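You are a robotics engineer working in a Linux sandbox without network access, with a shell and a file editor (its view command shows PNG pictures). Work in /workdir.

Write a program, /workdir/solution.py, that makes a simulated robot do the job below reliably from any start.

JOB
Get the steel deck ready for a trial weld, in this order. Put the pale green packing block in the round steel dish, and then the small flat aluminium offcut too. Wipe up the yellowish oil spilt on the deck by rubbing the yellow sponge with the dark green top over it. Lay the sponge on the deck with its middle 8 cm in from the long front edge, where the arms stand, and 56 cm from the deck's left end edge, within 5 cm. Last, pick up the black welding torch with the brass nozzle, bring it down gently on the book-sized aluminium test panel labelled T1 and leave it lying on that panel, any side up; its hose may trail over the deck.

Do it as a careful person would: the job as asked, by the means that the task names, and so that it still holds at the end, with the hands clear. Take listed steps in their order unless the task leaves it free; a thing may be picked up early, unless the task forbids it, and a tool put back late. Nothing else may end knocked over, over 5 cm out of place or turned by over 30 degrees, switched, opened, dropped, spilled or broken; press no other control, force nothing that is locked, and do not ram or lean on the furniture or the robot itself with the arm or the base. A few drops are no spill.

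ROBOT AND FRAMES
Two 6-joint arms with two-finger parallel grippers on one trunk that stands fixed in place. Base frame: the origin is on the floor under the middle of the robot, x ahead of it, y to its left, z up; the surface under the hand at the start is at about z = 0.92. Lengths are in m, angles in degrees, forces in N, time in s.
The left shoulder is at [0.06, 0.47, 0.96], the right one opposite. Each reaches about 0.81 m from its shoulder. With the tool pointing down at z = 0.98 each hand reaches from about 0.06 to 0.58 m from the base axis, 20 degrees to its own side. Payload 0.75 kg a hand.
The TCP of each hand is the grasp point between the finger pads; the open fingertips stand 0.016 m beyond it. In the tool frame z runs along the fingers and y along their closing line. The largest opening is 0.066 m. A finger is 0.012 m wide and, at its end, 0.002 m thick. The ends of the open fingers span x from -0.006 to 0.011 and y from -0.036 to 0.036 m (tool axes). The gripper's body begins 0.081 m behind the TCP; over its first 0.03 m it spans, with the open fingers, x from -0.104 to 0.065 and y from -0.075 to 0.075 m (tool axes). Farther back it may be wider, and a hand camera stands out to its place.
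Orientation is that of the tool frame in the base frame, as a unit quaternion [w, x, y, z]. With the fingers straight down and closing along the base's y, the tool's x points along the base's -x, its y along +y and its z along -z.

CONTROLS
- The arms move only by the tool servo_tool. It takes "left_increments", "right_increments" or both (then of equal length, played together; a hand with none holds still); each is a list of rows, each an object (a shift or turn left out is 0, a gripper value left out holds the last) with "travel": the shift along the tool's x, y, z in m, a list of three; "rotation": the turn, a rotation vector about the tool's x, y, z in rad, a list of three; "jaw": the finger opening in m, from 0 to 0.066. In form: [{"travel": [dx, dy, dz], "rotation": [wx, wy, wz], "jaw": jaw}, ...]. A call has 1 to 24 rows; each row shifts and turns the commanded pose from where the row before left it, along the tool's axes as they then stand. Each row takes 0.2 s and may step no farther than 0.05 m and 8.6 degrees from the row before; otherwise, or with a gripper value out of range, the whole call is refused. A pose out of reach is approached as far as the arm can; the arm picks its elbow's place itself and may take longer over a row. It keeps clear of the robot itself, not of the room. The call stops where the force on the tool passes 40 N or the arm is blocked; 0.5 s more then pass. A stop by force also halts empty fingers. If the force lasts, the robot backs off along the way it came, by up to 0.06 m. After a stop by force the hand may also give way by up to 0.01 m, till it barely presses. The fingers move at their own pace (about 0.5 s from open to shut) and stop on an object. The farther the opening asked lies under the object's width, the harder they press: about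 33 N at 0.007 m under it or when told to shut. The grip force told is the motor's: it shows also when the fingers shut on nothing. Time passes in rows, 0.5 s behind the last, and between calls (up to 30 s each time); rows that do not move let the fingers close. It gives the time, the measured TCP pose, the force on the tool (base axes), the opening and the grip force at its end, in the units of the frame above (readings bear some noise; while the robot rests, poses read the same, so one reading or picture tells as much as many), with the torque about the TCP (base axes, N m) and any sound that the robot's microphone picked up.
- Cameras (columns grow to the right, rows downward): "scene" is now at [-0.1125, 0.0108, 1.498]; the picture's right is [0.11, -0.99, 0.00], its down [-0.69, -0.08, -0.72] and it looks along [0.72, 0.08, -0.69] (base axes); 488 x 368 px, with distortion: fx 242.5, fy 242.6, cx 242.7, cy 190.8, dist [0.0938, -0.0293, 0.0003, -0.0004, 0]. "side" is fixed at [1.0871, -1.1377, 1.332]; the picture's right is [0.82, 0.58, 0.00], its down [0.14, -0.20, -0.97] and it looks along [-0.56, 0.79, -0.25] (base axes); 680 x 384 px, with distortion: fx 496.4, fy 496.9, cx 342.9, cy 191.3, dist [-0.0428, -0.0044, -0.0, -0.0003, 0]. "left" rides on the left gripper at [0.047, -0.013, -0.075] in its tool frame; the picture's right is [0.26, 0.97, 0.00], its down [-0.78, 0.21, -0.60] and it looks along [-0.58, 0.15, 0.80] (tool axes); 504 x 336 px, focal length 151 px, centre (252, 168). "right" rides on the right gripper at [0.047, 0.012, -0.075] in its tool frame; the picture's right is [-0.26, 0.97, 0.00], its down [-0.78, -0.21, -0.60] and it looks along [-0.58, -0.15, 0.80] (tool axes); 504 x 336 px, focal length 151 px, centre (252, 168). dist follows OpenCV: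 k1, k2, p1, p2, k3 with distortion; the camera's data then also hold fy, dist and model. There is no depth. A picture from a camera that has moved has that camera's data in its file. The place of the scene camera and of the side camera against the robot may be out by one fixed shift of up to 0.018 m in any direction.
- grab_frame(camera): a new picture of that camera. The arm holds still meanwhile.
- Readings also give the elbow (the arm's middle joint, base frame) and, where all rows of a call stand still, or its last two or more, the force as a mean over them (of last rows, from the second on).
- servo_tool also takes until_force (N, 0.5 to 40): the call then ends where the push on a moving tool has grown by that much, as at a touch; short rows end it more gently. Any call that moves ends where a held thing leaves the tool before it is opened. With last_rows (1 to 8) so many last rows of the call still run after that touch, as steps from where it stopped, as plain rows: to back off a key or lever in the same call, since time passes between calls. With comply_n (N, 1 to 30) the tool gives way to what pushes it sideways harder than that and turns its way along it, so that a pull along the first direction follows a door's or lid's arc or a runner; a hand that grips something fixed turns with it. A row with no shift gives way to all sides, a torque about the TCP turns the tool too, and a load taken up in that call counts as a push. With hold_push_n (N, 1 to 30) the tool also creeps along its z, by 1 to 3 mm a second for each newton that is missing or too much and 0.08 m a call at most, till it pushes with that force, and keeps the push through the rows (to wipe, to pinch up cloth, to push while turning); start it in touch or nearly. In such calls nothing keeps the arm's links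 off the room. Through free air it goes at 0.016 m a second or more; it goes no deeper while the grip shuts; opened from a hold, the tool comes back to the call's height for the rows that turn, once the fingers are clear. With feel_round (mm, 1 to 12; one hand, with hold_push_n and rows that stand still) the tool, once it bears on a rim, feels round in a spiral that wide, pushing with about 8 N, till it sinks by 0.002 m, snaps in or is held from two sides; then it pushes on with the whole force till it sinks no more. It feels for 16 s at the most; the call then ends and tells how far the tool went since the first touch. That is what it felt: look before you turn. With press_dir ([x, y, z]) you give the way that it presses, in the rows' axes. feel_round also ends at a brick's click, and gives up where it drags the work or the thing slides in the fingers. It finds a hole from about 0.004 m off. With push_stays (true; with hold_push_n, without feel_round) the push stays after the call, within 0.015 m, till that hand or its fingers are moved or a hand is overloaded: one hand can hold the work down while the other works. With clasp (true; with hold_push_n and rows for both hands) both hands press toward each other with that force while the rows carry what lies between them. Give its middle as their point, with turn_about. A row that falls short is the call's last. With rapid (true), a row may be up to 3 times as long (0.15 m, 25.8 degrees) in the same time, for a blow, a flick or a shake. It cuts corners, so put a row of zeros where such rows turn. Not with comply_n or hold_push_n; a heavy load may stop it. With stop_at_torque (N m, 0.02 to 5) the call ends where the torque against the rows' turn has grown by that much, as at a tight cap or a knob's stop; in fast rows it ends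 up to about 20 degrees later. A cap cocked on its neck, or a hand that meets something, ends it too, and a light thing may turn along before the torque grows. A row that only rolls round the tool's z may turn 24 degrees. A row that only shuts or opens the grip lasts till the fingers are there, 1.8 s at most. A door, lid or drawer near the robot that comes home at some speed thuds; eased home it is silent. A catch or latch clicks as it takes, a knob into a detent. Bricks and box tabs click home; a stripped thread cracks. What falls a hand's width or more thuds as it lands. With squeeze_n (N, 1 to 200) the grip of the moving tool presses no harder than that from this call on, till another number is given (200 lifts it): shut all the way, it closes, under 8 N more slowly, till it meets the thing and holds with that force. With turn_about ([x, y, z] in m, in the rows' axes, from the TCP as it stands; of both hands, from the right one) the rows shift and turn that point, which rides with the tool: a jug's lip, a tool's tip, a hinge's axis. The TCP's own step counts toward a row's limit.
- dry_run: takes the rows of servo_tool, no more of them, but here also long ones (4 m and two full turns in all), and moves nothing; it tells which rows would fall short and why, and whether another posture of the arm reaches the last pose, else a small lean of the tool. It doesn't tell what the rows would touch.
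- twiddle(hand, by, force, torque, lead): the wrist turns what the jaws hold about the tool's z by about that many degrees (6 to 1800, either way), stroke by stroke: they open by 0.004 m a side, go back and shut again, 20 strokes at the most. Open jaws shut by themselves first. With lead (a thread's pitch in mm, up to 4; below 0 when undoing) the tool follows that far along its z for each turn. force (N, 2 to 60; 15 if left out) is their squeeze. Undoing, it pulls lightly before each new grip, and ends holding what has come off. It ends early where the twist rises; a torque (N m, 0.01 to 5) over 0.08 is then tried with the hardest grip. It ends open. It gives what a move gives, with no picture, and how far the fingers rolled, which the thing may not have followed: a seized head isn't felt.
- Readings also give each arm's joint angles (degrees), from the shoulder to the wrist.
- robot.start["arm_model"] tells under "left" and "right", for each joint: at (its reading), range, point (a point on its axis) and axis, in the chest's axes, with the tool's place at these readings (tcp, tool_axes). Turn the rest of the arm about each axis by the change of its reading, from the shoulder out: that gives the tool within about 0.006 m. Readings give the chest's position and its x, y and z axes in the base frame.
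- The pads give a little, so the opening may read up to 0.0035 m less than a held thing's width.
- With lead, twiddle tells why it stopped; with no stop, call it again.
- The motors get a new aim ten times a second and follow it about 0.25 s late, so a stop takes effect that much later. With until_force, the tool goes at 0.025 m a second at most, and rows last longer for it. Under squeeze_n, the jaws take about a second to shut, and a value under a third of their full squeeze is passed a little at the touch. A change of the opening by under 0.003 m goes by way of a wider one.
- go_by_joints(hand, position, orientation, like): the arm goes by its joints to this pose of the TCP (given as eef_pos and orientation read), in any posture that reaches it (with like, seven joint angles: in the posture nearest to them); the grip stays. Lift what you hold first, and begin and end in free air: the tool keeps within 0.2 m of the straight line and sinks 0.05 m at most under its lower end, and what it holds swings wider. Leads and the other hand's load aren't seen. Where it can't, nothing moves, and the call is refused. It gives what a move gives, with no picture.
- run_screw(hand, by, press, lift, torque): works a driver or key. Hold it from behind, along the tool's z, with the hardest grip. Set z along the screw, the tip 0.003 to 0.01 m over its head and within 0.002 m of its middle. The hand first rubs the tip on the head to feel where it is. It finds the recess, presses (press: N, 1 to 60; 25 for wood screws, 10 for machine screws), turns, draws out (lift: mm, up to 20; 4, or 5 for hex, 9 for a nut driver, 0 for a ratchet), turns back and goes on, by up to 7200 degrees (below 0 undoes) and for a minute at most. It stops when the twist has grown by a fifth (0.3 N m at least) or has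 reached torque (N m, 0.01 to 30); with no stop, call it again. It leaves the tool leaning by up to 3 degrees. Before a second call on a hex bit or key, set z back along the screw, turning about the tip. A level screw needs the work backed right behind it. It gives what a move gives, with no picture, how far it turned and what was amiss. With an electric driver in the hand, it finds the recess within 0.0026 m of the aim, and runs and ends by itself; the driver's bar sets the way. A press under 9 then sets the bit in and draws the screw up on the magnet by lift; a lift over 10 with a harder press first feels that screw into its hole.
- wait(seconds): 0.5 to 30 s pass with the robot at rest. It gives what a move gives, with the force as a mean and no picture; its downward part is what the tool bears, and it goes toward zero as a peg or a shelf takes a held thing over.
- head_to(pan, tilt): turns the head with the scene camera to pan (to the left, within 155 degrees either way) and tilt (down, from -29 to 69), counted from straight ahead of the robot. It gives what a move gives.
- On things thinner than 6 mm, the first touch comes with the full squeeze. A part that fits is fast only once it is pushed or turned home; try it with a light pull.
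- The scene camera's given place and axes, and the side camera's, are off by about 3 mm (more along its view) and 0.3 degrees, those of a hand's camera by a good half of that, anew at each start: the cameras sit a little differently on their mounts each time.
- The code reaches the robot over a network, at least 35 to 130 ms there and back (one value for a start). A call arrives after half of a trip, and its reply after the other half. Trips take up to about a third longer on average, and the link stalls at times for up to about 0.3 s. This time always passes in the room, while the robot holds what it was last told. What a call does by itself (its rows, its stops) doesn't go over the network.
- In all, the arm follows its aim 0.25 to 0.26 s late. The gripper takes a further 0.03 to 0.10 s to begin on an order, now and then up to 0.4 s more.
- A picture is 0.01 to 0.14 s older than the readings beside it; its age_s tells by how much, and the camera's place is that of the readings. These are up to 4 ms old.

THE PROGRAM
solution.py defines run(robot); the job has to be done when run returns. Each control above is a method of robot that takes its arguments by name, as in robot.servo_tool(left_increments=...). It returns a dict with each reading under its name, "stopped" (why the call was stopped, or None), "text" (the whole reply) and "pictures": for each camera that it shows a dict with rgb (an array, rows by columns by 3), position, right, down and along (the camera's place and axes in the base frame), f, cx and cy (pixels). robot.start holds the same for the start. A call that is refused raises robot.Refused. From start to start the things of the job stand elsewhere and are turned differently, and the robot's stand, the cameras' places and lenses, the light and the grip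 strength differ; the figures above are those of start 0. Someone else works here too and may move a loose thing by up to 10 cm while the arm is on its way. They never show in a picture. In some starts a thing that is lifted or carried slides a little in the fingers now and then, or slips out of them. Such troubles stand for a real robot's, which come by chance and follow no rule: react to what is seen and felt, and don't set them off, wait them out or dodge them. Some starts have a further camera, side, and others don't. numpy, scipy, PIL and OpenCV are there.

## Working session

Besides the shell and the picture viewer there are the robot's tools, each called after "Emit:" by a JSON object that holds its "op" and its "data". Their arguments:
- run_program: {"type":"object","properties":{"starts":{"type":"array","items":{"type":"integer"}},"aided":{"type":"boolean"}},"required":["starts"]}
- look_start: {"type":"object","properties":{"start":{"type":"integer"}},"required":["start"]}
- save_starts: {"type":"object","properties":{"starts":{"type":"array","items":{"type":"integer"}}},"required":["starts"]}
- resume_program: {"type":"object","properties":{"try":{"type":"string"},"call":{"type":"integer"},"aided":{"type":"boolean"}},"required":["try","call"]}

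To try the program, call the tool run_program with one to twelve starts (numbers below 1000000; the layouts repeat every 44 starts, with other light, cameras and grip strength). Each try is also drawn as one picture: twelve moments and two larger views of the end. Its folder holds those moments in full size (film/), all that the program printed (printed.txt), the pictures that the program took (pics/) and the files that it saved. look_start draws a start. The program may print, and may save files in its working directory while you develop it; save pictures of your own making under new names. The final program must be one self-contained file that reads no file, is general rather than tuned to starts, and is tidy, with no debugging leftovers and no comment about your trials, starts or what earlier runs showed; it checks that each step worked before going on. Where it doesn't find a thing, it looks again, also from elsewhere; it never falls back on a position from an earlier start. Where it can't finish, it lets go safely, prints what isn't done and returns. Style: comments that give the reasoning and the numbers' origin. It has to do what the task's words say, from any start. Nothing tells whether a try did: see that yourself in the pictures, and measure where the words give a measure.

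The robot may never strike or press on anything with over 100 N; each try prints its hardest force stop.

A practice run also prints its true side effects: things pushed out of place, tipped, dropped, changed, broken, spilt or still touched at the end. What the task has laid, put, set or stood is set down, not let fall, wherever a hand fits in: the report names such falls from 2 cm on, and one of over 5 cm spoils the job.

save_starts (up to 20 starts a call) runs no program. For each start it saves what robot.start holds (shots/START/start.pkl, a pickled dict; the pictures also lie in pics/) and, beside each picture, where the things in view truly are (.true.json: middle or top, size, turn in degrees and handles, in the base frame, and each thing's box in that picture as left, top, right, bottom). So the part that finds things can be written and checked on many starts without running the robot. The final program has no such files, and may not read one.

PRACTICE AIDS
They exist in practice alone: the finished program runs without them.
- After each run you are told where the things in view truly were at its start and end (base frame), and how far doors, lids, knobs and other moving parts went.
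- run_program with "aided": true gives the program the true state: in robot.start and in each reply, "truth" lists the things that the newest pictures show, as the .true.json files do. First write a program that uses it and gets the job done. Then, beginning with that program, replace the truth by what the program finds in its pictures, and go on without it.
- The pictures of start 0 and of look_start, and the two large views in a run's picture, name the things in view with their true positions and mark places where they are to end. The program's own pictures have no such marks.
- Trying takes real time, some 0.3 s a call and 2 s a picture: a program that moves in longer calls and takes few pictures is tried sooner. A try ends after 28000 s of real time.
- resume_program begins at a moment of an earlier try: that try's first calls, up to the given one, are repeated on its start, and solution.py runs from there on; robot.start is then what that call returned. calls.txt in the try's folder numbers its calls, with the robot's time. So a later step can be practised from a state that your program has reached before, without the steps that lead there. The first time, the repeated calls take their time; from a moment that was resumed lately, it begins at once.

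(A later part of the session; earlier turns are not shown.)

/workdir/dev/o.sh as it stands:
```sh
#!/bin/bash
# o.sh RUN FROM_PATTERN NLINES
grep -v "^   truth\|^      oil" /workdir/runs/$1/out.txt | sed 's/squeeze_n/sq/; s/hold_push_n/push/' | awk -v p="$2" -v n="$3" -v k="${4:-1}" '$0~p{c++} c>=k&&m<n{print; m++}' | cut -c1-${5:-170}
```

View /workdir/v/m1.png

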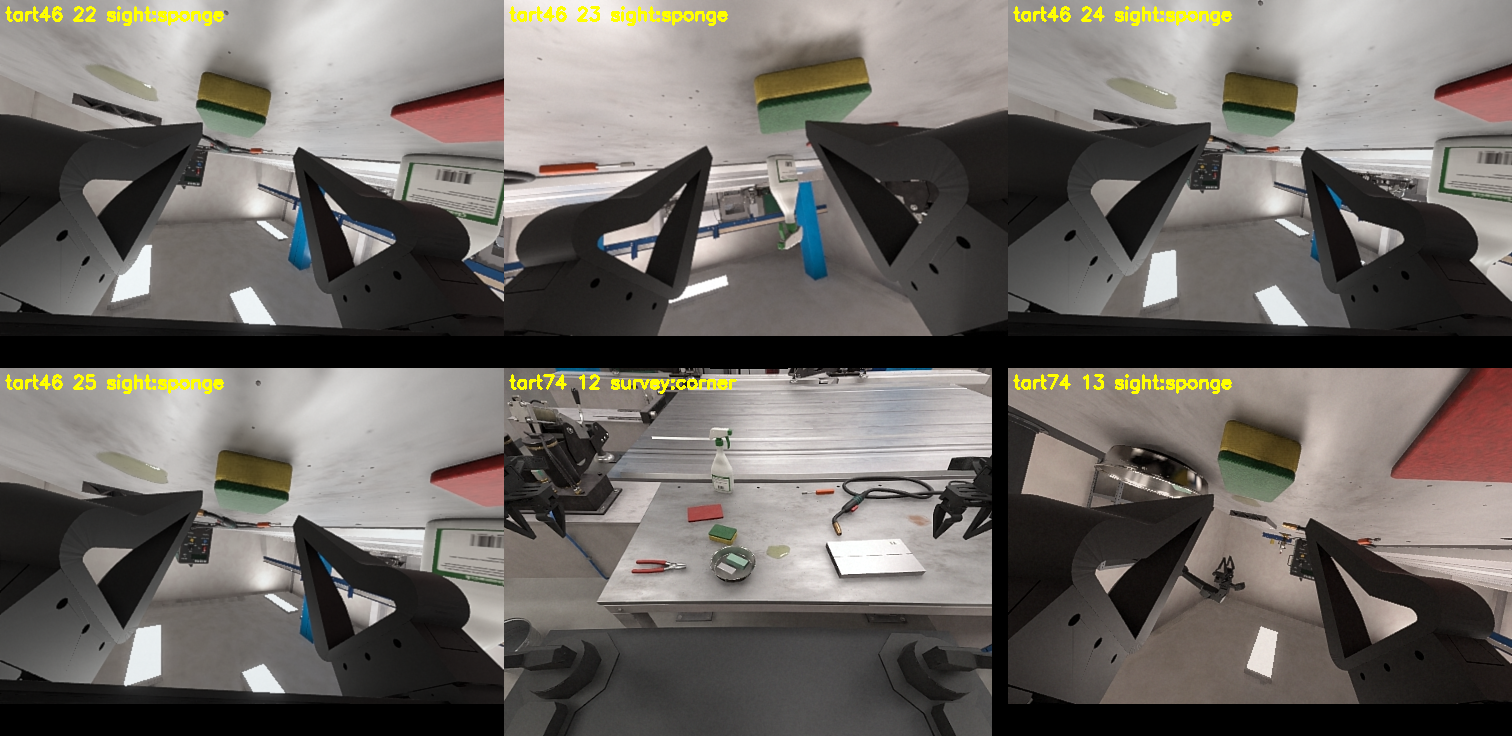

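```bash
cd /workdir && dev/o.sh 014_start52 "lay_torch" 150 1 190 | sed 's/dishP.*torchP/torchP/' | awk '/close_in right G.torch/{f=1} f||!/^  #/' | head -110
```

```text
> lay_torch
> survey panel torch nozzle
   known panelP(0.297,-0.165,0.920,-84 w150) torchP(0.705,-0.214,0.920,-48 w36) nozzleP(0.553,-0.101,0.920,-2 w22) blockP(0.289,0.284,0.934,143 w40) offcutP(0.317,
> draw_torch_near
> take nozzle .
> sight right nozzle
< sight P(0.548,-0.100,0.920,-1 w22)
> close_in right G(nozzle right p40 r0 o12) 6.252
> sight right nozzle
< sight P(0.546,-0.101,0.920,-1 w22)
< take G(nozzle right p40 r0 o12)
< lay_torch False
> lay_torch
> survey panel torch nozzle
   known panelP(0.294,-0.165,0.920,-84 w150) torchP(0.593,-0.236,0.920,-36 w36) blockP(0.287,0.285,0.934,143 w40) offcutP(0.317,0.320,0.934,-39 w24) spongeP(0.298,
> take torch .
> sight right torch
      find_torch 0.81 P(0.584,-0.234,0.920,-36 w36)
      find_torch 0.71 P(0.570,-0.229,0.942,-39 w36)
< sight P(0.584,-0.234,0.920,-36 w36)
> close_in right G(torch right p15 r20 o21) 5.655
  #282 373.0 r2  [0.58, -0.253, 0.9913] d[0, -1, -3] t[-0.2, 0.6] F[1, -1, 6] e70 w=0.066 g=0.0 
> sight right torch
  #283 PIC 33 right sight:torch
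      find_torch 0.80 P(0.585,-0.234,0.920,-36 w36)
      find_torch 0.65 P(0.568,-0.227,0.942,-39 w36)
< sight P(0.585,-0.234,0.920,-36 w36)
  #284 374.5 r3  [0.5975, -0.2467, 0.969] d[-4, 0, -8] t[-0.4, 1.1] F[-18, -7, -4] e66 w=0.066 g=0.0 
  #285 375.3 r1  [0.6019, -0.246, 0.9714] d[-4, 0, -8] t[-0.4, 1.0] F[-20, -8, -4] e64 w=0.066 g=0.1 
  #286 376.1 r1  [0.6032, -0.2453, 0.9639] d[-2, 1, -3] t[-0.2, 0.7] F[1, 1, 6] e65 w=0.066 g=0.0 
  #287 377.0 r1  [0.6035, -0.245, 0.9587] d[-2, 1, -3] t[-0.1, 0.6] F[2, 1, 7] e66 w=0.066 g=0.0 
  #288 377.8 r1  [0.6039, -0.2452, 0.954] d[-2, 1, -4] t[-0.2, 0.7] F[1, 1, 6] e66 w=0.066 g=0.2 
  #289 378.6 r1  [0.603, -0.2454, 0.9495] d[-3, 1, -4] t[-0.2, 0.7] F[2, 1, 6] e67 w=0.066 g=0.1 
  #290 379.5 r1  [0.6032, -0.2451, 0.9482] d[-2, 1, -2] t[-0.1, 0.6] F[4, 2, 12] e67 w=0.066 g=0.1 
  #291 380.3 r1  [0.6031, -0.2453, 0.9482] d[-2, 1, -7] t[-0.2, 0.7] F[-13, -5, 0] e67 w=0.0657 g=0.1 
  #292 381.5 r1 {'sq': 200} [0.6034, -0.2464, 0.9477] d[-2, 0, -7] t[-0.2, 1.0] F[-15, -6, 0] e67 w=0.0363 g=23.9 
  #293 382.3 r1  [0.6034, -0.2464, 0.9477] d[-2, 0, -7] t[-0.2, 1.0] F[-14, -6, 0] e67 w=0.0363 g=23.9 
< take G(torch right p15 r20 o21)
> carry G(torch right p15 r5 o21) P(0.310,-0.226,0.942,-86 w36) 0.035
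  #294 384.2 r6  [0.5986, -0.2497, 0.972] d[-3, -2, -36] t[-1.5, 3.5] F[-7, -4, -12] e62 w=0.036 g=24.2 
  #295 385.6 r4  [0.5923, -0.2528, 0.9884] d[0, -1, -48] t[-2.1, 4.7] F[5, 2, -15] e60 w=0.036 g=23.3 
  #296 386.6 r2  [0.5879, -0.255, 1.0041] d[3, 0, -44] t[-1.8, 4.1] F[21, 9, -7] e60 w=0.036 g=23.9 
  #297 391.0 r19  [0.3158, -0.2461, 0.9927] d[4, 0, -16] t[-1.5, 1.2] F[15, 12, -7] e100 w=0.036 g=24.1 
> carry G(torch right p15 r5 o21) P(0.348,-0.205,0.942,-61 w36) 0.035
  #298 392.4 r4  [0.3536, -0.225, 0.9994] d[-5, -2, -9] t[-0.9, 1.2] F[-10, -10, -8] e96 w=0.036 g=24.0 
> set_down G(torch right p15 r5 o21) P(0.348,-0.205,0.942,-61 w36)
  #299 393.7 r3  [0.3562, -0.2224, 0.9763] d[-2, 1, -3] t[-0.1, 0.5] F[1, 0, 3] e99 w=0.036 g=23.9 
  #300 394.5 r1  [0.3566, -0.2231, 0.9716] d[-2, 0, -3] t[-0.3, 0.5] F[0, 0, 2] e99 w=0.036 g=23.6 
  #301 395.3 r1  [0.3568, -0.2226, 0.9672] d[-2, 0, -3] t[-0.1, 0.5] F[2, 2, 2] e100 w=0.036 g=23.9 
  #302 396.1 r1  [0.3566, -0.2229, 0.9642] d[-2, 0, -2] t[-0.2, 0.5] F[1, 0, 3] e100 w=0.036 g=23.9 
  #303 396.9 r1  [0.3573, -0.2224, 0.96] d[-1, 1, -3] t[-0.2, 0.4] F[1, 1, 4] e101 w=0.036 g=24.7 
  #304 397.8 r1  [0.3566, -0.2232, 0.9562] d[-2, 0, -2] t[-0.1, 0.4] F[1, 1, 3] e101 w=0.036 g=24.3 
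  #305 398.6 r1  [0.3572, -0.2233, 0.9532] d[-1, 0, -1] t[-0.3, 0.3] F[3, 2, 5] e102 w=0.036 g=23.0 
  #306 399.4 r1  [0.3578, -0.2233, 0.9516] d[-1, 0, 1] t[-0.1, 0.0] F[0, 1, 8] e102 w=0.036 g=24.0 
  #307 400.2 r1  [0.3587, -0.2238, 0.9486] d[0, -1, 2] t[-0.1, -0.1] F[0, -1, 10] e102 w=0.036 g=24.5 
  #308 401.1 r1  [0.359, -0.2238, 0.9483] d[0, -1, 6] t[-0.1, -0.3] F[1, 3, 20] e102 w=0.036 g=23.8 
  #309 401.9 r1  [0.3589, -0.2238, 0.9483] d[0, -1, 1] t[-0.2, -0.4] F[-2, -2, 9] e102 w=0.036 g=24.0 
  #310 403.8 r1 {'sq': 200} [0.3591, -0.2241, 0.9485] d[1, -1, 1] t[-0.3, -0.5] F[-2, -2, 0] e102 w=0.0387 g=0.1 
  #311 404.6 r1 {'sq': 200} [0.3583, -0.2235, 0.9482] d[0, -1, 1] t[-0.0, -0.2] F[-2, 0, -1] e102 w=0.044 g=0.0 
  #312 406.2 r5  [0.3469, -0.2141, 0.9876] d[0, -2, -18] t[-1.9, 1.5] F[2, 1, -8] e96 w=0.044 g=0.0 
< lay_torch False
> lay_torch
> survey panel torch nozzle
  #313 407.4 r3  [0.3487, -0.2118, 1.0338] d[2, 0, -18] t[-1.8, 1.4] F[3, 1, -7] e88 w=0.044 g=0.1 
  #314 409.7 r8  [0.2736, -0.4698, 1.1419] d[4, 0, -8] t[-0.3, 1.8] F[3, 0, -7] e98 w=0.066 g=0.0 
  #315 410.5 r0 {'position': [0.27, -0.47, 1.15]} [0.2735, -0.471, 1.1428] d[4, -1, -7] t[-0.3, 1.8] F[5, -1, -1] e98 w=0.066 g=0.1 
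  #317 PIC 34 scene survey:panel
      find_panel 0.40 P(0.159,-0.162,0.920,-54 w150)
   known panelP(0.159,-0.162,0.920,-54 w150) torchP(0.344,-
> take torch .
  #318 416.4 r8  [0.3538, -0.2278, 1.0457] d[-2, -4, -4] t[-0.4, 0.9] F[-10, -8, -5] e87 w=0.066 g=0.1 
  #319 417.4 r2  [0.3552, -0.2249, 1.0112] d[0, -1, 0] t[-0.1, 0.2] F[0, 0, 6] e93 w=0.066 g=0.0 
> sight right torch
  #320 PIC 35 right sight:torch
      find_torch 0.82 P(0.346,-0.205,0.920,-57 w36)
      find_torch 0.74 P(0.343,-0.198,0.942,-57 w36)
< sight P(0.346,-0.205,0.920,-57 w36)
> close_in right G(torch right p0 r0 o21) 5.288
  #321 418.7 r2  [0.357, -0.2231, 0.9864] d[-1, 0, 0] t[-0.1, 0.2] F[1, 1, 5] e96 w=0.066 g=0.1 
> sight right torch
  #322 PIC 36 right sight:torch
      find_torch 0.83 P(0.346,-0.204,0.920,-57 w36)
      find_torch 0.65 P(0.342,-0.195,0.942,-57 w36)
< sight P(0.346,-0.204,0.920,-57 w36)
  #323 420.1 r3  [0.3572, -0.2216, 0.9639] d[0, 0, 0] t[-0.1, 0.2] F[2, 0, 6] e99 w=0.066 g=0.2 
  #324 420.9 r1  [0.3566, -0.2217, 0.9522] d[0, 0, 0] t[-0.1, 0.2] F[1, -1, 6] e100 w=0.066 g=0.0 
  #325 421.8 r1  [0.3571, -0.2213, 0.9455] d[0, 0, 0] t[-0.1, 0.2] F[2, 0, 7] e101 w=0.066 g=0.0 
  #326 422.6 r1  [0.3565, -0.2218, 0.9419] d[0, -1, 0] t[-0.1, 0.2] F[1, 0, 6] e101 w=0.066 g=0.0 
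  #327 423.4 r1  [0.3569, -0.2213, 0.9379] d[0, 0, 0] t[-0.1, 0.2] F[1, 0, 6] e102 w=0.066 g=0.0 
  #328 424.2 r1  [0.3571, -0.2215, 0.9374] d[0, 0, 4] t[-0.1, 0.2] F[5, 2, 19] e102 w=0.066 g=0.1 
  #329 425.1 r1  [0.357, -0.2216, 0.9374] d[0, 0, -1] t[-0.1, 0.2] F[2, 1, 9] e102 w=0.066 g=0.3 
  #330 426.1 r1 {'sq': 200} [0.3561, -0.2221, 0.9373] d[-1, -1, -2] t[-0.2, 0.3] F[-3, -2, 4] e102 w=0.0338 g=24.3 
  #331 426.9 r1  [0.3561, -0.222, 0.9373] d[-1, -1, -2] t[-0.2, 0.3] F[-2, -3, 4] e102 w=0.0338 g=24.1 
< take G(torch right p0 r0 o21)
> carry G(torch right p0 r0 o21) P(0.194,-0.211,0.942,-57 w36) 0.035
  #332 428.7 r6  [0.3562, -0.2239, 0.9738] d[-1, -3, -25] t[-2.6, 2.6] F[2, 1, -14] e95 w=0.0338 g=23.8 
  #333 429.9 r3  [0.3575, -0.2229, 0.9971] d[1, -2, -25] t[-2.7, 2.5] F[3, 2, -14] e91 w=0.0338 g=24.1 
  #334 432.8 r11  [0.2079, -0.2285, 0.9938] d[2, 0, -11] t[-2.2, 1.2] F[10, 12, -3] e115 w=0.0338 g=23.4 
> carry G(torch right p0 r0 o21) P(0.194,-0.211,0.942,-57 w36) 0.035
  #335 433.6 r1  [0.2073, -0.2286, 0.994] d[2, 0, -11] t[-2.2, 1.2] F[10, 12, -3] e115 w=0.0338 g=24.0 
> set_down G(torch right p0 r0 o21) P(0.194,-0.211,0.942,-57 w36)
  #336 434.8 r3  [0.2061, -0.23, 0.9723] d[0, -2, -4] t[-1.1, 0.4] F[4, 2, 0] e119 w=0.0338 g=24.3 
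  #337 435.6 r1  [0.2062, -0.2297, 0.9694] d[1, -2, -2] t[-0.8, 0.3] F[2, 2, 1] e120 w=0.0338 g=24.0 
  #338 436.4 r1  [0.2057, -0.2299, 0.9659] d[0, -2, -2] t[-0.6, 0.2] F[2, -1, 1] e121 w=0.0338 g=24.2 
  #339 437.3 r1  [0.2062, -0.23, 0.9641] d[1, -2, 0] t[-0.5, 0.1] F[2, -1, 8] e121 w=0.0338 g=23.9 
  #340 438.1 r1  [0.2052, -0.229, 0.9628] d[0, -1, 3] t[-0.1, 0.1] F[0, 0, 20] e121 w=0.0338 g=23.8 
  #341 438.9 r1  [0.205, -0.2291, 0.9629] d[-1, -1, -2] t[-0.2, 0.1] F[-3, -3, 2] e121 w=0.0338 g=24.5 
```

View /workdir/runs/014_start52/film.png

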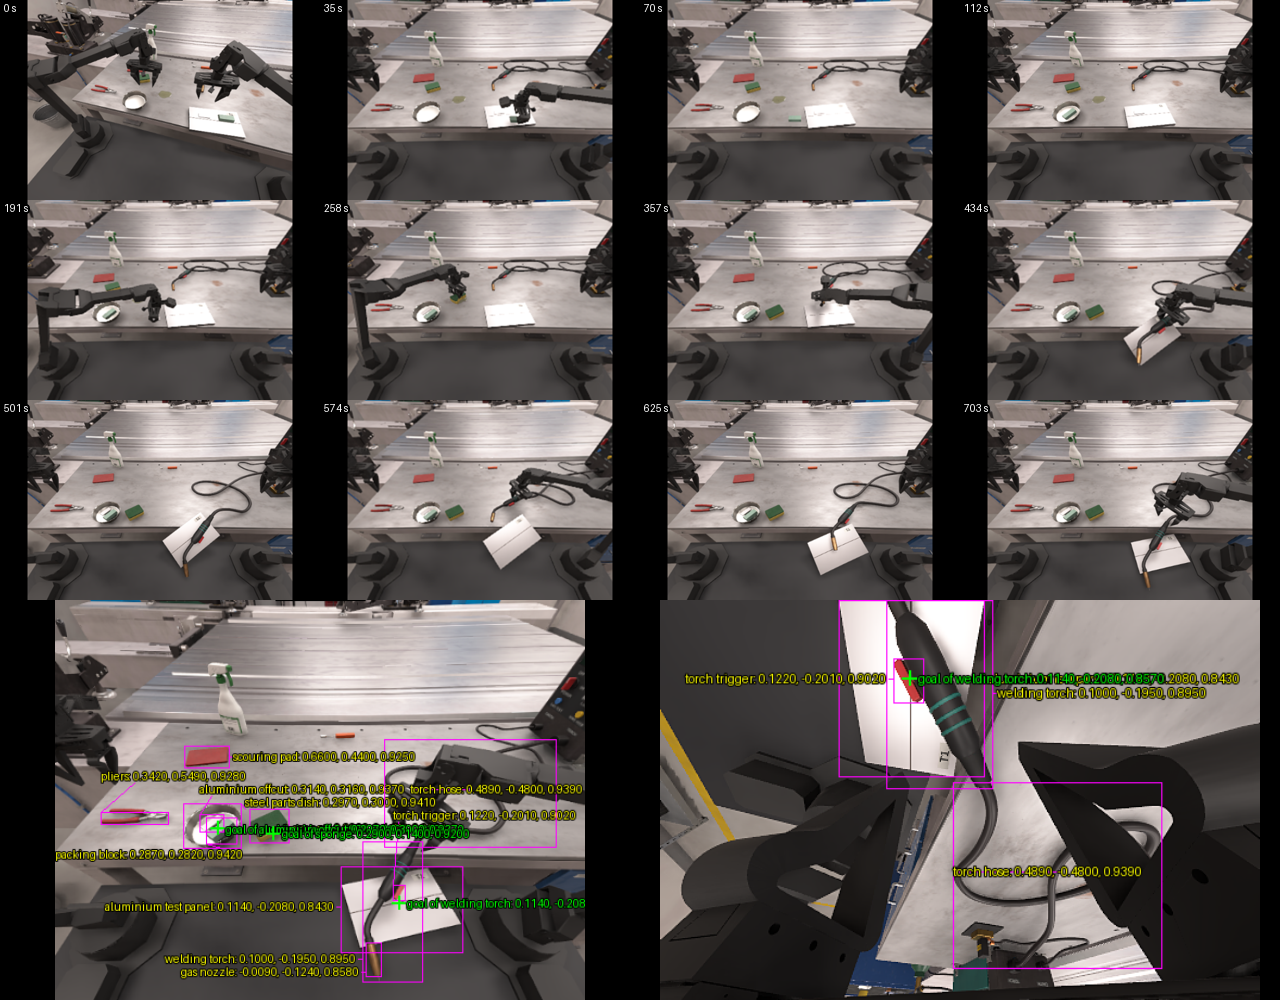

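```bash
cd /workdir && dev/o.sh 014_start67 "lay_torch" 90 1 190 | sed 's/dishP.*torchP/torchP/' | awk '/< take G.torch/{f=1} f||!/^  #[0-9]* [0-9]/' | grep -v "find_\|> sight"| head -60; for r in 44 48 52 54 61 67 87; do echo == $r;  grep -A400 "^> lay_torch" runs/014_start$r/out.txt | grep "^> carry\|^   known\|< take G(torch" | sed 's/dishP([^)]*)//; s/spongeP([^)]*)//; s/blockP([^)]*)//; s/offcutP([^)]*)//; s/corner.*//' | head -7; done
```

```text
> lay_torch
> survey panel torch nozzle
  #271 PIC 31 scene survey:panel
   known panelP(0.354,-0.417,0.920,-57 w150) torchP(0.707,-0.426,0.920,-45 w36) nozzleP(0.548,-0.317,0.920,2 w22) blockP(0.268,0.146,0.934,117 w40) offcutP(0.306,0
> draw_torch_near
> take nozzle .
  #274 PIC 32 right sight:nozzle
< sight P(0.536,-0.302,0.920,-4 w22)
> close_in right G(nozzle right p10 r0 o12) 6.32
  #277 PIC 33 right sight:nozzle
< sight P(0.536,-0.304,0.920,-4 w22)
< take G(nozzle right p10 r0 o12)
< lay_torch False
> lay_torch
> survey panel torch nozzle
  #307 PIC 34 scene survey:panel
   known panelP(0.354,-0.417,0.920,-57 w150) torchP(0.609,-0.429,0.920,-42 w36) blockP(0.267,0.146,0.934,119 w40) offcutP(0.306,0.165,0.934,-57 w24) spongeP(0.283,
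> take torch .
  #310 PIC 35 right sight:torch
< sight P(0.606,-0.412,0.920,-48 w36)
> close_in right G(torch right p15 r10 o21) 5.55
  #312 PIC 36 right sight:torch
< sight P(0.607,-0.414,0.920,-48 w36)
< take G(torch right p15 r10 o21)
> carry G(torch right p15 r10 o21) P(0.390,-0.453,0.942,-48 w36) 0.035
  #323 400.9 r7  [0.6119, -0.4317, 0.9681] d[-1, 0, -43] t[-0.4, 4.5] F[-2, 0, -16] e61 w=0.0343 g=24.1 
  #324 402.3 r4  [0.6021, -0.4325, 1.0019] d[3, 1, -43] t[-0.3, 4.6] F[0, 0, -16] e59 w=0.0343 g=23.9 
  #325 405.6 r14  [0.4064, -0.464, 0.9945] d[3, 5, -15] t[0.3, 2.4] F[19, 5, 0] e115 w=0.0343 g=24.3 
> carry G(torch right p15 r10 o21) P(0.390,-0.453,0.942,-48 w36) 0.035
  #326 406.4 r1  [0.4058, -0.4645, 0.9944] d[2, 5, -15] t[0.3, 2.4] F[19, 6, -1] e116 w=0.0343 g=24.2 
> set_down G(torch right p15 r10 o21) P(0.390,-0.453,0.942,-48 w36)
  #327 407.5 r3  [0.4041, -0.4651, 0.9759] d[0, 4, -5] t[0.5, 1.1] F[8, 3, 3] e119 w=0.0343 g=24.0 
  #328 408.3 r1  [0.4039, -0.4673, 0.9748] d[1, 5, -6] t[0.6, 1.1] F[7, 6, 2] e120 w=0.0343 g=24.2 
  #329 409.0 r1  [0.4038, -0.4679, 0.9725] d[1, 5, -4] t[0.6, 0.8] F[7, 4, 3] e120 w=0.0343 g=24.6 
  #330 409.8 r1  [0.4043, -0.468, 0.9708] d[1, 5, -2] t[0.7, 0.5] F[6, 4, 8] e120 w=0.0343 g=23.8 
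  #331 410.5 r1  [0.4052, -0.4687, 0.9681] d[2, 4, -1] t[0.7, -0.0] F[8, 2, 9] e121 w=0.0343 g=24.1 
  #332 411.3 r1  [0.4053, -0.469, 0.9668] d[2, 4, 2] t[0.7, -0.4] F[4, 2, 9] e122 w=0.0343 g=23.7 
== 44
   known panelP(0.387,-0.243,0.920,75 w150)  torchP(0.712,-0.323,0.920,-48 w36) nozzleP(0.553,-0.207,0.920,-1 w22)    
   known panelP(0.387,-0.240,0.920,75 w150)  torchP(0.621,-0.323,0.920,-39 w36)    nozzleP(0.458,-0.226,0.942,4 w22) 
< take G(torch right p15 r20 o21)
> carry G(torch right p8 r5 o21) P(0.352,-0.338,0.942,-127 w36) 0.035
> carry G(torch right p8 r5 o21) P(0.412,-0.340,0.942,-92 w36) 0.035
   known panelP(0.384,-0.237,0.920,75 w150)     torchP(0.410,-0.332,0.942,-90 w36) nozzleP(0.372,-0.144,0.942,-41 w22) 
== 48
   known panelP(0.366,-0.354,0.920,78 w150)  torchP(0.719,-0.484,0.920,-48 w36) nozzleP(0.558,-0.371,0.920,-1 w22)    
   known panelP(0.363,-0.351,0.920,78 w150)  torchP(0.613,-0.470,0.920,-42 w36)    nozzleP(0.473,-0.377,0.920,11 w22) 
< take G(torch right p15 r5 o21)
> carry G(torch right p15 r5 o21) P(0.328,-0.451,0.942,-122 w36) 0.035
> carry G(torch right p15 r5 o21) P(0.388,-0.448,0.942,-88 w36) 0.035
   known panelP(0.363,-0.351,0.920,78 w150)     torchP(0.387,-0.467,0.942,-84 w36) nozzleP(0.328,-0.284,0.942,-36 w22) 
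== 52
   known panelP(0.297,-0.165,0.920,-84 w150)  torchP(0.705,-0.214,0.920,-48 w36) nozzleP(0.553,-0.101,0.920,-2 w22)    
   known panelP(0.294,-0.165,0.920,-84 w150)  torchP(0.593,-0.236,0.920,-36 w36)    nozzleP(0.421,-0.153,0.920,7 w22) 
< take G(torch right p15 r20 o21)
> carry G(torch right p15 r5 o21) P(0.310,-0.226,0.942,-86 w36) 0.035
> carry G(torch right p15 r5 o21) P(0.348,-0.205,0.942,-61 w36) 0.035
   known panelP(0.159,-0.162,0.920,-54 w150)     torchP(0.344,-0.207,0.920,-57 w36) nozzleP(0.213,-0.074,0.920,-12 w22) 
< take G(torch right p0 r0 o21)
== 54
   known panelP(0.360,-0.435,0.920,60 w150)  torchP(0.716,-0.416,0.920,-45 w36) nozzleP(0.557,-0.307,0.920,-1 w22)    
   known panelP(0.348,-0.456,0.920,60 w150)  torchP(0.609,-0.415,0.920,-42 w36)    nozzleP(0.439,-0.316,0.920,4 w22) 
< take G(torch right p15 r10 o21)
> carry G(torch right p15 r10 o21) P(0.305,-0.511,0.942,-145 w36) 0.035
> carry G(torch right p15 r10 o21) P(0.361,-0.533,0.942,-111 w36) 0.035
   known panelP(0.339,-0.450,0.920,60 w150)     torchP(0.363,-0.527,0.942,-96 w36) nozzleP(0.346,-0.337,0.942,-49 w22) 
== 61
   known panelP(0.381,-0.318,0.920,87 w150)  torchP(0.712,-0.469,0.920,-45 w36) nozzleP(0.552,-0.357,0.920,0 w22)    
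   known panelP(0.375,-0.321,0.920,87 w150)  torchP(0.615,-0.458,0.920,-42 w36)    nozzleP(0.480,-0.372,0.920,17 w22) 
< take G(torch right p15 r10 o21)
> carry G(torch right p15 r10 o21) P(0.370,-0.435,0.942,-102 w36) 0.035
> carry G(torch right p15 r10 o21) P(0.420,-0.418,0.942,-72 w36) 0.035
   known panelP(0.375,-0.318,0.920,87 w150)     torchP(0.414,-0.419,0.942,-72 w36) nozzleP(0.320,-0.253,0.942,-27 w22) 
== 67
   known panelP(0.354,-0.417,0.920,-57 w150)  torchP(0.707,-0.426,0.920,-45 w36) nozzleP(0.548,-0.317,0.920,2 w22)    
   known panelP(0.354,-0.417,0.920,-57 w150)  torchP(0.609,-0.429,0.920,-42 w36)    nozzleP(0.445,-0.329,0.920,5 w22) 
< take G(torch right p15 r10 o21)
> carry G(torch right p15 r10 o21) P(0.390,-0.453,0.942,-48 w36) 0.035
> carry G(torch right p15 r10 o21) P(0.390,-0.453,0.942,-48 w36) 0.035
   known panelP(0.264,-0.471,0.920,-21 w150)     torchP(0.380,-0.470,0.942,-48 w36) nozzleP(0.222,-0.356,0.920,-7 w22) 
< take G(torch right p0 r0 o21)
== 87
   known panelP(0.333,-0.207,0.920,-3 w150)  torchP(0.705,-0.415,0.920,-45 w36) nozzleP(0.548,-0.307,0.920,0 w22)    
   known panelP(0.333,-0.204,0.920,0 w150)  torchP(0.613,-0.418,0.920,-42 w36)    nozzleP(0.448,-0.321,0.920,5 w22) 
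< take G(torch right p15 r10 o21)
> carry G(torch right p15 r10 o21) P(0.363,-0.249,0.942,-42 w36) 0.035
> carry G(torch right p15 r10 o21) P(0.363,-0.249,0.942,-42 w36) 0.035
   known panelP(0.333,-0.201,0.920,0 w150)     torchP(0.357,-0.256,0.942,-42 w36) nozzleP(0.198,-0.175,0.920,6 w22) 
```

```bash
cd /workdir && dev/o.sh 014_start60 "put_in_dish" 175 1 170 | sed 's/dishP.*blockP/blockP/' | grep -v "> sight\|find_.* 0.942,\|PIC.*scene\|{'position\|> survey" | head -135
```

```text
> put_in_dish block
  #1 2.6 l10  [0.2733, 0.4705, 1.1475] d[3, 1, -2] t[-0.9, 0.3] F[12, 0, 8] e97 w=0.0659 g=0.1 
  #3 6.2 r11  [0.2732, -0.4713, 1.1478] d[3, -1, -2] t[0.8, 0.2] F[11, -2, 7] e97 w=0.0659 g=0.0 
   known panelP(0.438,-0.126,0.920,78 w150) blockP(0.448,-0.190,0.942,79 w40) spongeP(0.657,0.222,0.920,89 w60) torchP(0.774,-0.265,0.920,-48 w
> take block .
  #7 13.6 r10  [0.4377, -0.1998, 1.0423] d[-1, -3, -8] t[-0.8, 0.8] F[-18, -12, -10] e62 w=0.0659 g=0.1 
  #8 14.5 r2  [0.4466, -0.193, 1.0288] d[-1, -3, -4] t[-0.5, 0.5] F[-9, -7, -2] e62 w=0.0659 g=0.0 
  #9 PIC 1 right sight:block
      find_block 0.85 P(0.434,-0.187,0.920,79 w40) [ 1.  -0.3] -13.9
      find_block 0.93 P(0.431,-0.185,0.942,79 w40) [2.2 1.3] 6.7
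< sight P(0.431,-0.185,0.942,79 w40)
> close_in right G(block right p0 r0 o0) 1.385
  #10 15.9 r3  [0.433, -0.1864, 0.9875] d[2, -1, -20] t[-1.8, 2.1] F[20, 15, 5] e70 w=0.0659 g=0.0 
  #11 16.6 r1  [0.4296, -0.1865, 0.9911] d[1, -2, -26] t[-2.1, 2.6] F[-1, -1, -9] e69 w=0.0659 g=0.1 
  #12 17.4 r1  [0.4302, -0.1857, 0.9991] d[0, -2, -24] t[-1.9, 2.3] F[-3, -2, -9] e68 w=0.0659 g=0.1 
  #13 PIC 2 right sight:block
      find_block 0.82 P(0.433,-0.186,0.920,79 w40) [ 1.3 -0.2] -15.4
      find_block 0.94 P(0.434,-0.186,0.942,79 w40) [ 1.7 -1. ] 6.0
< sight P(0.434,-0.186,0.942,79 w40)
  #14 19.0 r4  [0.4332, -0.1839, 0.9757] d[0, 2, -10] t[-1.0, 1.1] F[11, 10, 5] e72 w=0.0659 g=0.1 
  #15 19.7 r1  [0.4336, -0.1863, 0.9752] d[0, 1, -15] t[-1.1, 1.3] F[7, 6, -1] e72 w=0.0659 g=0.1 
  #16 20.5 r1  [0.4323, -0.1878, 0.977] d[-2, -1, -18] t[-1.5, 1.9] F[-8, -5, -9] e72 w=0.0659 g=0.1 
  #17 21.3 r1  [0.4333, -0.1871, 0.9826] d[-2, -2, -16] t[-1.3, 1.6] F[-10, -8, -8] e71 w=0.0659 g=0.0 
  #18 22.1 r1  [0.436, -0.1852, 0.979] d[1, 0, -8] t[-0.7, 0.9] F[10, 7, 6] e72 w=0.0659 g=0.1 
  #19 22.8 r1  [0.4357, -0.1855, 0.9698] d[1, 0, -6] t[-0.7, 0.7] F[8, 6, 6] e73 w=0.0659 g=0.0 
  #20 23.6 r1  [0.4358, -0.1855, 0.9671] d[1, 0, -5] t[-0.5, 0.5] F[6, 5, 6] e74 w=0.0659 g=0.0 
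  #21 24.4 r1  [0.4351, -0.1861, 0.9622] d[0, -1, -6] t[-0.5, 0.6] F[7, 5, 7] e75 w=0.0659 g=0.0 
  #22 25.2 r1  [0.4354, -0.1859, 0.9595] d[0, 0, -4] t[-0.4, 0.4] F[6, 4, 6] e75 w=0.0659 g=0.1 
  #23 25.9 r1  [0.4359, -0.1854, 0.958] d[1, 0, -2] t[-0.4, 0.3] F[9, 6, 12] e76 w=0.0657 g=0.1 
  #24 26.7 r1  [0.4356, -0.1855, 0.9581] d[0, 0, -7] t[-0.4, 0.3] F[-3, -3, 0] e76 w=0.0659 g=0.0 
  #25 29.3 r1 {'sq': 8} [0.4347, -0.1858, 0.9579] d[0, 0, -7] t[-0.5, 0.5] F[-3, -2, 0] e76 w=0.0384 g=6.6 
  #26 30.1 r1  [0.4346, -0.1858, 0.9578] d[-1, 0, -7] t[-0.5, 0.5] F[-3, -3, 0] e76 w=0.0384 g=6.6 
< take G(block right p0 r0 o0)
> stage G(block right p0 r0 o0) (0.072,0.04,0.016) .
> carry G(block right p0 r0 o0) P(0.330,-0.035,0.920,90 w40)
  #27 33.8 r3  [0.4326, -0.1865, 0.9777] d[-3, -1, -16] t[-1.2, 1.7] F[0, 1, 1] e72 w=0.0208 g=0.0 stopped in row 3 (right hand): the held thing left the tool; the comman
<! carry the right hand lost its grip
<! stage the right hand lost its grip
<! put_in_dish the right hand lost its grip
> let_go
  #28 35.0 r1 {'sq': 200} [0.4326, -0.1865, 0.9777] d[0, 0, 0] t[0.0, 0.0] F[1, 1, 0] e72 w=0.0657 g=0.2 
  #29 36.5 r5  [0.433, -0.1858, 1.0372] d[-1, -1, 0] t[0.0, 0.0] F[-16, -12, -10] e60 w=0.0657 g=0.0 
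> put_in_dish block
  #30 39.1 r10  [0.2709, -0.4704, 1.1487] d[1, 0, -1] t[0.7, 0.3] F[8, 1, 4] e97 w=0.0657 g=0.1 
   known panelP(0.423,-0.123,0.920,78 w150) dishP(0.427,0.271,0.920,0) spongeP(0.641,0.227,0.920,90 w60) torchP(0.758,-0.260,0.920,-48 w36) nozzleP(0.603,-0.146,0.920,-1 
> take block .
  #34 46.2 r10  [0.4306, -0.1915, 1.0446] d[-2, -3, -5] t[-0.8, 0.8] F[-17, -14, -10] e62 w=0.0657 g=0.1 
  #35 47.0 r1  [0.4335, -0.189, 1.031] d[1, 0, -2] t[-0.5, 0.5] F[4, 4, 7] e64 w=0.0657 g=0.1 
  #36 PIC 4 right sight:block
      find_block 0.83 P(0.441,-0.192,0.920,80 w40) [-0.2 -2.4] -13.9
      find_block 0.90 P(0.445,-0.192,0.942,80 w40) [-0.2 -5. ] 6.4
< sight P(0.445,-0.192,0.942,80 w40)
> close_in right G(block right p0 r0 o0) 1.322
  #37 48.1 r2  [0.4433, -0.1908, 1.0079] d[-2, 2, 0] t[-0.5, 0.4] F[2, 2, 7] e67 w=0.0657 g=0.2 
  #38 48.9 r1  [0.4446, -0.1922, 1.0063] d[-2, 2, -2] t[-0.5, 0.5] F[1, 1, 6] e67 w=0.0657 g=0.0 
  #39 PIC 5 right sight:block
      find_block 0.85 P(0.434,-0.191,0.920,80 w40) [0.1 0.1] -13.6
      find_block 0.92 P(0.432,-0.190,0.942,80 w40) [0.7 2. ] 7.5
< sight P(0.432,-0.190,0.942,80 w40)
  #40 50.2 r3  [0.4328, -0.1909, 0.9702] d[1, -1, -16] t[-1.6, 1.8] F[17, 12, 4] e74 w=0.0657 g=0.1 
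  #41 51.0 r1  [0.4297, -0.1924, 0.9703] d[-1, -2, -25] t[-2.2, 2.6] F[-1, -1, -10] e74 w=0.0657 g=0.1 
  #42 51.8 r1  [0.432, -0.1901, 0.983] d[-1, -2, -21] t[-1.8, 2.2] F[-4, -4, -9] e71 w=0.0657 g=0.0 
  #43 52.6 r1  [0.4334, -0.189, 0.9771] d[1, -1, -15] t[-1.3, 1.6] F[16, 11, 5] e72 w=0.0657 g=0.0 
  #44 53.3 r1  [0.4334, -0.189, 0.9704] d[1, -1, -13] t[-1.2, 1.4] F[14, 10, 5] e74 w=0.0657 g=0.1 
  #45 54.1 r1  [0.4333, -0.1894, 0.9663] d[1, -1, -13] t[-1.2, 1.2] F[14, 10, 5] e74 w=0.0657 g=0.1 
  #46 54.9 r1  [0.4333, -0.189, 0.9642] d[1, -1, -11] t[-1.1, 1.2] F[12, 9, 5] e75 w=0.0657 g=0.2 
  #47 55.7 r1  [0.4335, -0.1888, 0.9618] d[1, -1, -9] t[-1.0, 1.0] F[11, 8, 6] e75 w=0.0657 g=0.0 
  #48 56.4 r1  [0.4331, -0.1889, 0.9587] d[1, -1, -8] t[-1.0, 1.0] F[11, 7, 6] e76 w=0.0657 g=0.0 
  #49 57.2 r1  [0.4336, -0.1888, 0.9584] d[1, -1, -5] t[-0.7, 0.7] F[12, 9, 12] e76 w=0.0651 g=0.1 
  #50 58.0 r1  [0.4333, -0.1888, 0.9585] d[1, -1, -10] t[-0.7, 0.7] F[3, 3, 2] e76 w=0.0655 g=0.0 
  #51 60.6 r1 {'sq': 8} [0.433, -0.1887, 0.9582] d[0, 0, -10] t[-0.7, 0.9] F[3, 2, 1] e76 w=0.0382 g=7.2 
  #52 61.3 r1  [0.4329, -0.1887, 0.9582] d[0, 0, -10] t[-0.7, 0.9] F[1, -1, -1] e76 w=0.0382 g=7.1 
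< take G(block right p0 r0 o0)
> stage G(block right p0 r0 o0) (0.072,0.04,0.016) .
> carry G(block right p0 r0 o0) P(0.315,-0.035,0.920,90 w40)
  #53 64.2 r3  [0.4319, -0.1893, 0.9787] d[-1, -1, -18] t[-1.4, 1.7] F[-7, -6, -8] e72 w=0.0357 g=0.1 
<! carry the right hand lost its grip
<! stage the right hand lost its grip
<! put_in_dish the right hand lost its grip
> let_go
  #54 65.2 r1 {'sq': 200} [0.4315, -0.1892, 0.98] d[-1, -1, -17] t[-1.5, 1.9] F[-9, -6, -8] e72 w=0.0659 g=0.1 
  #55 66.7 r5  [0.4338, -0.1872, 1.047] d[-1, 0, -10] t[-0.9, 1.1] F[-16, -13, -11] e59 w=0.0659 g=0.0 
> put_in_dish block
  #56 69.3 r10  [0.2762, -0.4667, 1.1453] d[6, 3, -5] t[0.1, 1.1] F[11, 1, 10] e97 w=0.0659 g=0.1 
   known panelP(0.429,-0.123,0.920,78 w150) dishP(0.433,0.268,0.920,0) spongeP(0.647,0.225,0.920,89 w60) torchP(0.764,-0.262,0.920,-48 w36) nozzleP(0.608,-0.148,0.920,-4 
> take block .
  #60 76.7 r10  [0.4353, -0.1965, 1.0429] d[-1, -3, -7] t[-0.8, 0.8] F[-18, -14, -11] e62 w=0.0659 g=0.1 
  #61 77.4 r1  [0.4399, -0.1924, 1.0323] d[1, -1, -1] t[-0.3, 0.4] F[4, 2, 8] e63 w=0.0659 g=0.1 
  #62 PIC 7 right sight:block
      find_block 0.85 P(0.437,-0.194,0.920,78 w40) [-0.2 -1.4] -13.5
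      find_block 0.92 P(0.438,-0.194,0.942,78 w40) [-0.1 -1.7] 7.8
< sight P(0.438,-0.194,0.942,78 w40)
> close_in right G(block right p0 r0 o0) 1.339
  #63 78.6 r2  [0.438, -0.1938, 0.9978] d[0, 1, -10] t[-0.8, 1.0] F[11, 8, 6] e70 w=0.0659 g=0.1 
  #64 PIC 8 right sight:block
      find_block 0.84 P(0.434,-0.193,0.920,79 w40) [ 0.2 -0.6] -13.9
      find_block 0.92 P(0.434,-0.193,0.942,79 w40) [ 0.5 -0.5] 7.7
< sight P(0.434,-0.193,0.942,79 w40)
  #65 80.0 r3  [0.4354, -0.1942, 0.9754] d[2, -2, -11] t[-0.8, 1.1] F[12, 10, 5] e74 w=0.0659 g=0.0 
  #66 80.7 r1  [0.433, -0.1941, 0.9753] d[0, -3, -15] t[-1.1, 1.6] F[-6, -6, -7] e74 w=0.0659 g=0.0 
  #67 81.5 r1  [0.4327, -0.1933, 0.9792] d[-1, -3, -16] t[-1.1, 1.6] F[-9, -7, -8] e73 w=0.0659 g=0.0 
  #68 82.3 r1  [0.4341, -0.1925, 0.9836] d[0, -3, -14] t[-1.1, 1.3] F[-12, -9, -8] e72 w=0.0659 g=0.1 
  #69 83.0 r1  [0.4356, -0.1912, 0.9788] d[1, -2, -6] t[-0.6, 0.7] F[8, 6, 6] e73 w=0.0659 g=0.0 
  #70 83.8 r1  [0.4358, -0.1908, 0.9704] d[1, -1, -4] t[-0.3, 0.4] F[6, 4, 6] e75 w=0.0659 g=0.1 
  #71 84.6 r1  [0.436, -0.1906, 0.9677] d[2, -1, -3] t[-0.2, 0.3] F[6, 2, 6] e75 w=0.0659 g=0.1 
  #72 85.4 r1  [0.4351, -0.1913, 0.9633] d[1, -2, -3] t[-0.3, 0.4] F[6, 3, 7] e76 w=0.0659 g=0.0 
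  #73 86.1 r1  [0.4352, -0.191, 0.961] d[1, -2, -1] t[-0.2, 0.3] F[6, 2, 7] e77 w=0.0659 g=0.1 
  #74 86.9 r1  [0.4354, -0.1908, 0.9584] d[1, -1, 0] t[-0.1, 0.1] F[0, 0, 9] e77 w=0.0659 g=0.1 
  #75 87.7 r1  [0.4359, -0.1908, 0.958] d[2, -1, 4] t[-0.1, -0.1] F[7, 5, 17] e77 w=0.0653 g=0.0 
  #76 88.5 r1  [0.4355, -0.1908, 0.9581] d[1, -1, -1] t[-0.1, -0.1] F[-5, -4, 4] e77 w=0.0657 g=0.0 
  #77 91.2 r1 {'sq': 8} [0.4351, -0.191, 0.9577] d[1, -2, -2] t[-0.3, 0.2] F[-4, -4, 2] e77 w=0.0386 g=6.3 
  #78 92.0 r1  [0.4352, -0.191, 0.9576] d[1, -2, -2] t[-0.3, 0.2] F[-4, -4, 3] e77 w=0.0386 g=6.6 
< take G(block right p0 r0 o0)
> stage G(block right p0 r0 o0) (0.072,0.04,0.016) .
> carry G(block right p0 r0 o0) P(0.330,-0.020,0.920,75 w40)
  #79 94.9 r3  [0.4323, -0.1923, 0.9754] d[-2, -3, -13] t[-1.2, 1.3] F[-12, -9, -8] e74 w=0.0386 g=6.7 
  #80 95.8 r2  [0.4328, -0.1917, 0.9857] d[-2, -2, -15] t[-1.3, 1.4] F[-11, -7, -8] e72 w=0.0386 g=6.3 
  #81 99.0 r13  [0.3168, -0.0463, 0.9876] d[1, -3, -7] t[-0.8, 0.5] F[-13, -22, -8] e62 w=0.0386 g=6.7 
> set_down G(block right p0 r0 o0) P(0.330,-0.020,0.920,75 w40)
  #82 100.4 r4  [0.3304, -0.0231, 0.9686] d[0, -3, -7] t[-0.8, 0.5] F[-14, -25, -7] e53 w=0.0386 g=6.7 
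  #83 101.2 r1  [0.3308, -0.0203, 0.9683] d[1, -3, -8] t[-0.8, 0.5] F[-14, -26, -9] e52 w=0.0386 g=6.5 
  #84 101.9 r1  [0.3312, -0.0186, 0.9601] d[2, -1, -4] t[-0.3, 0.2] F[5, 6, 6] e54 w=0.0386 g=6.7 
  #85 102.7 r1  [0.3311, -0.0188, 0.9495] d[1, -1, -3] t[-0.3, 0.2] F[4, 6, 7] e56 w=0.0386 g=6.6 
  #86 103.5 r1  [0.3314, -0.0181, 0.9457] d[2, -1, -2] t[-0.3, 0.2] F[4, 6, 6] e56 w=0.0386 g=6.4 
  #87 104.3 r1  [0.3314, -0.0184, 0.9408] d[2, -1, -3] t[-0.3, 0.2] F[4, 6, 6] e57 w=0.0386 g=6.8 
  #88 105.0 r1  [0.3312, -0.0186, 0.9371] d[2, -1, -3] t[-0.3, 0.2] F[4, 5, 7] e58 w=0.0386 g=6.7 
  #89 105.8 r1  [0.3315, -0.018, 0.9342] d[2, -1, -2] t[-0.1, 0.2] F[6, 7, 10] e58 w=0.0384 g=6.4 
  #90 106.6 r1  [0.3316, -0.018, 0.9341] d[2, -1, 2] t[-0.1, 0.2] F[2, 1, 11] e58 w=0.0384 g=7.1 
  #91 107.4 r1  [0.331, -0.0185, 0.9342] d[1, -1, -3] t[-0.5, 0.2] F[-10, -18, -2] e58 w=0.0384 g=7.1 
  #92 108.3 r1 {'sq': 200} [0.3301, -0.0184, 0.934] d[0, -1, -3] t[-0.6, 0.2] F[4, 8, 11] e58 w=0.0433 g=0.1 
  #93 109.3 r1 {'sq': 200} [0.3281, -0.0177, 0.9342] d[-2, 0, -3] t[-0.5, 0.5] F[-2, -2, 7] e58 w=0.0477 g=0.0 
  #94 110.7 r4  [0.3284, -0.0178, 0.99] d[-2, -1, -7] t[-0.9, 0.6] F[-16, -26, -9] e46 w=0.0483 g=0.0 
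< put_in_dish False
> put_in_dish block
  #95 112.1 r4  [0.3046, -0.0574, 1.0202] d[1, 5, -21] t[-2.1, 1.4] F[13, 24, 7] e59 w=0.0483 g=0.0 
```

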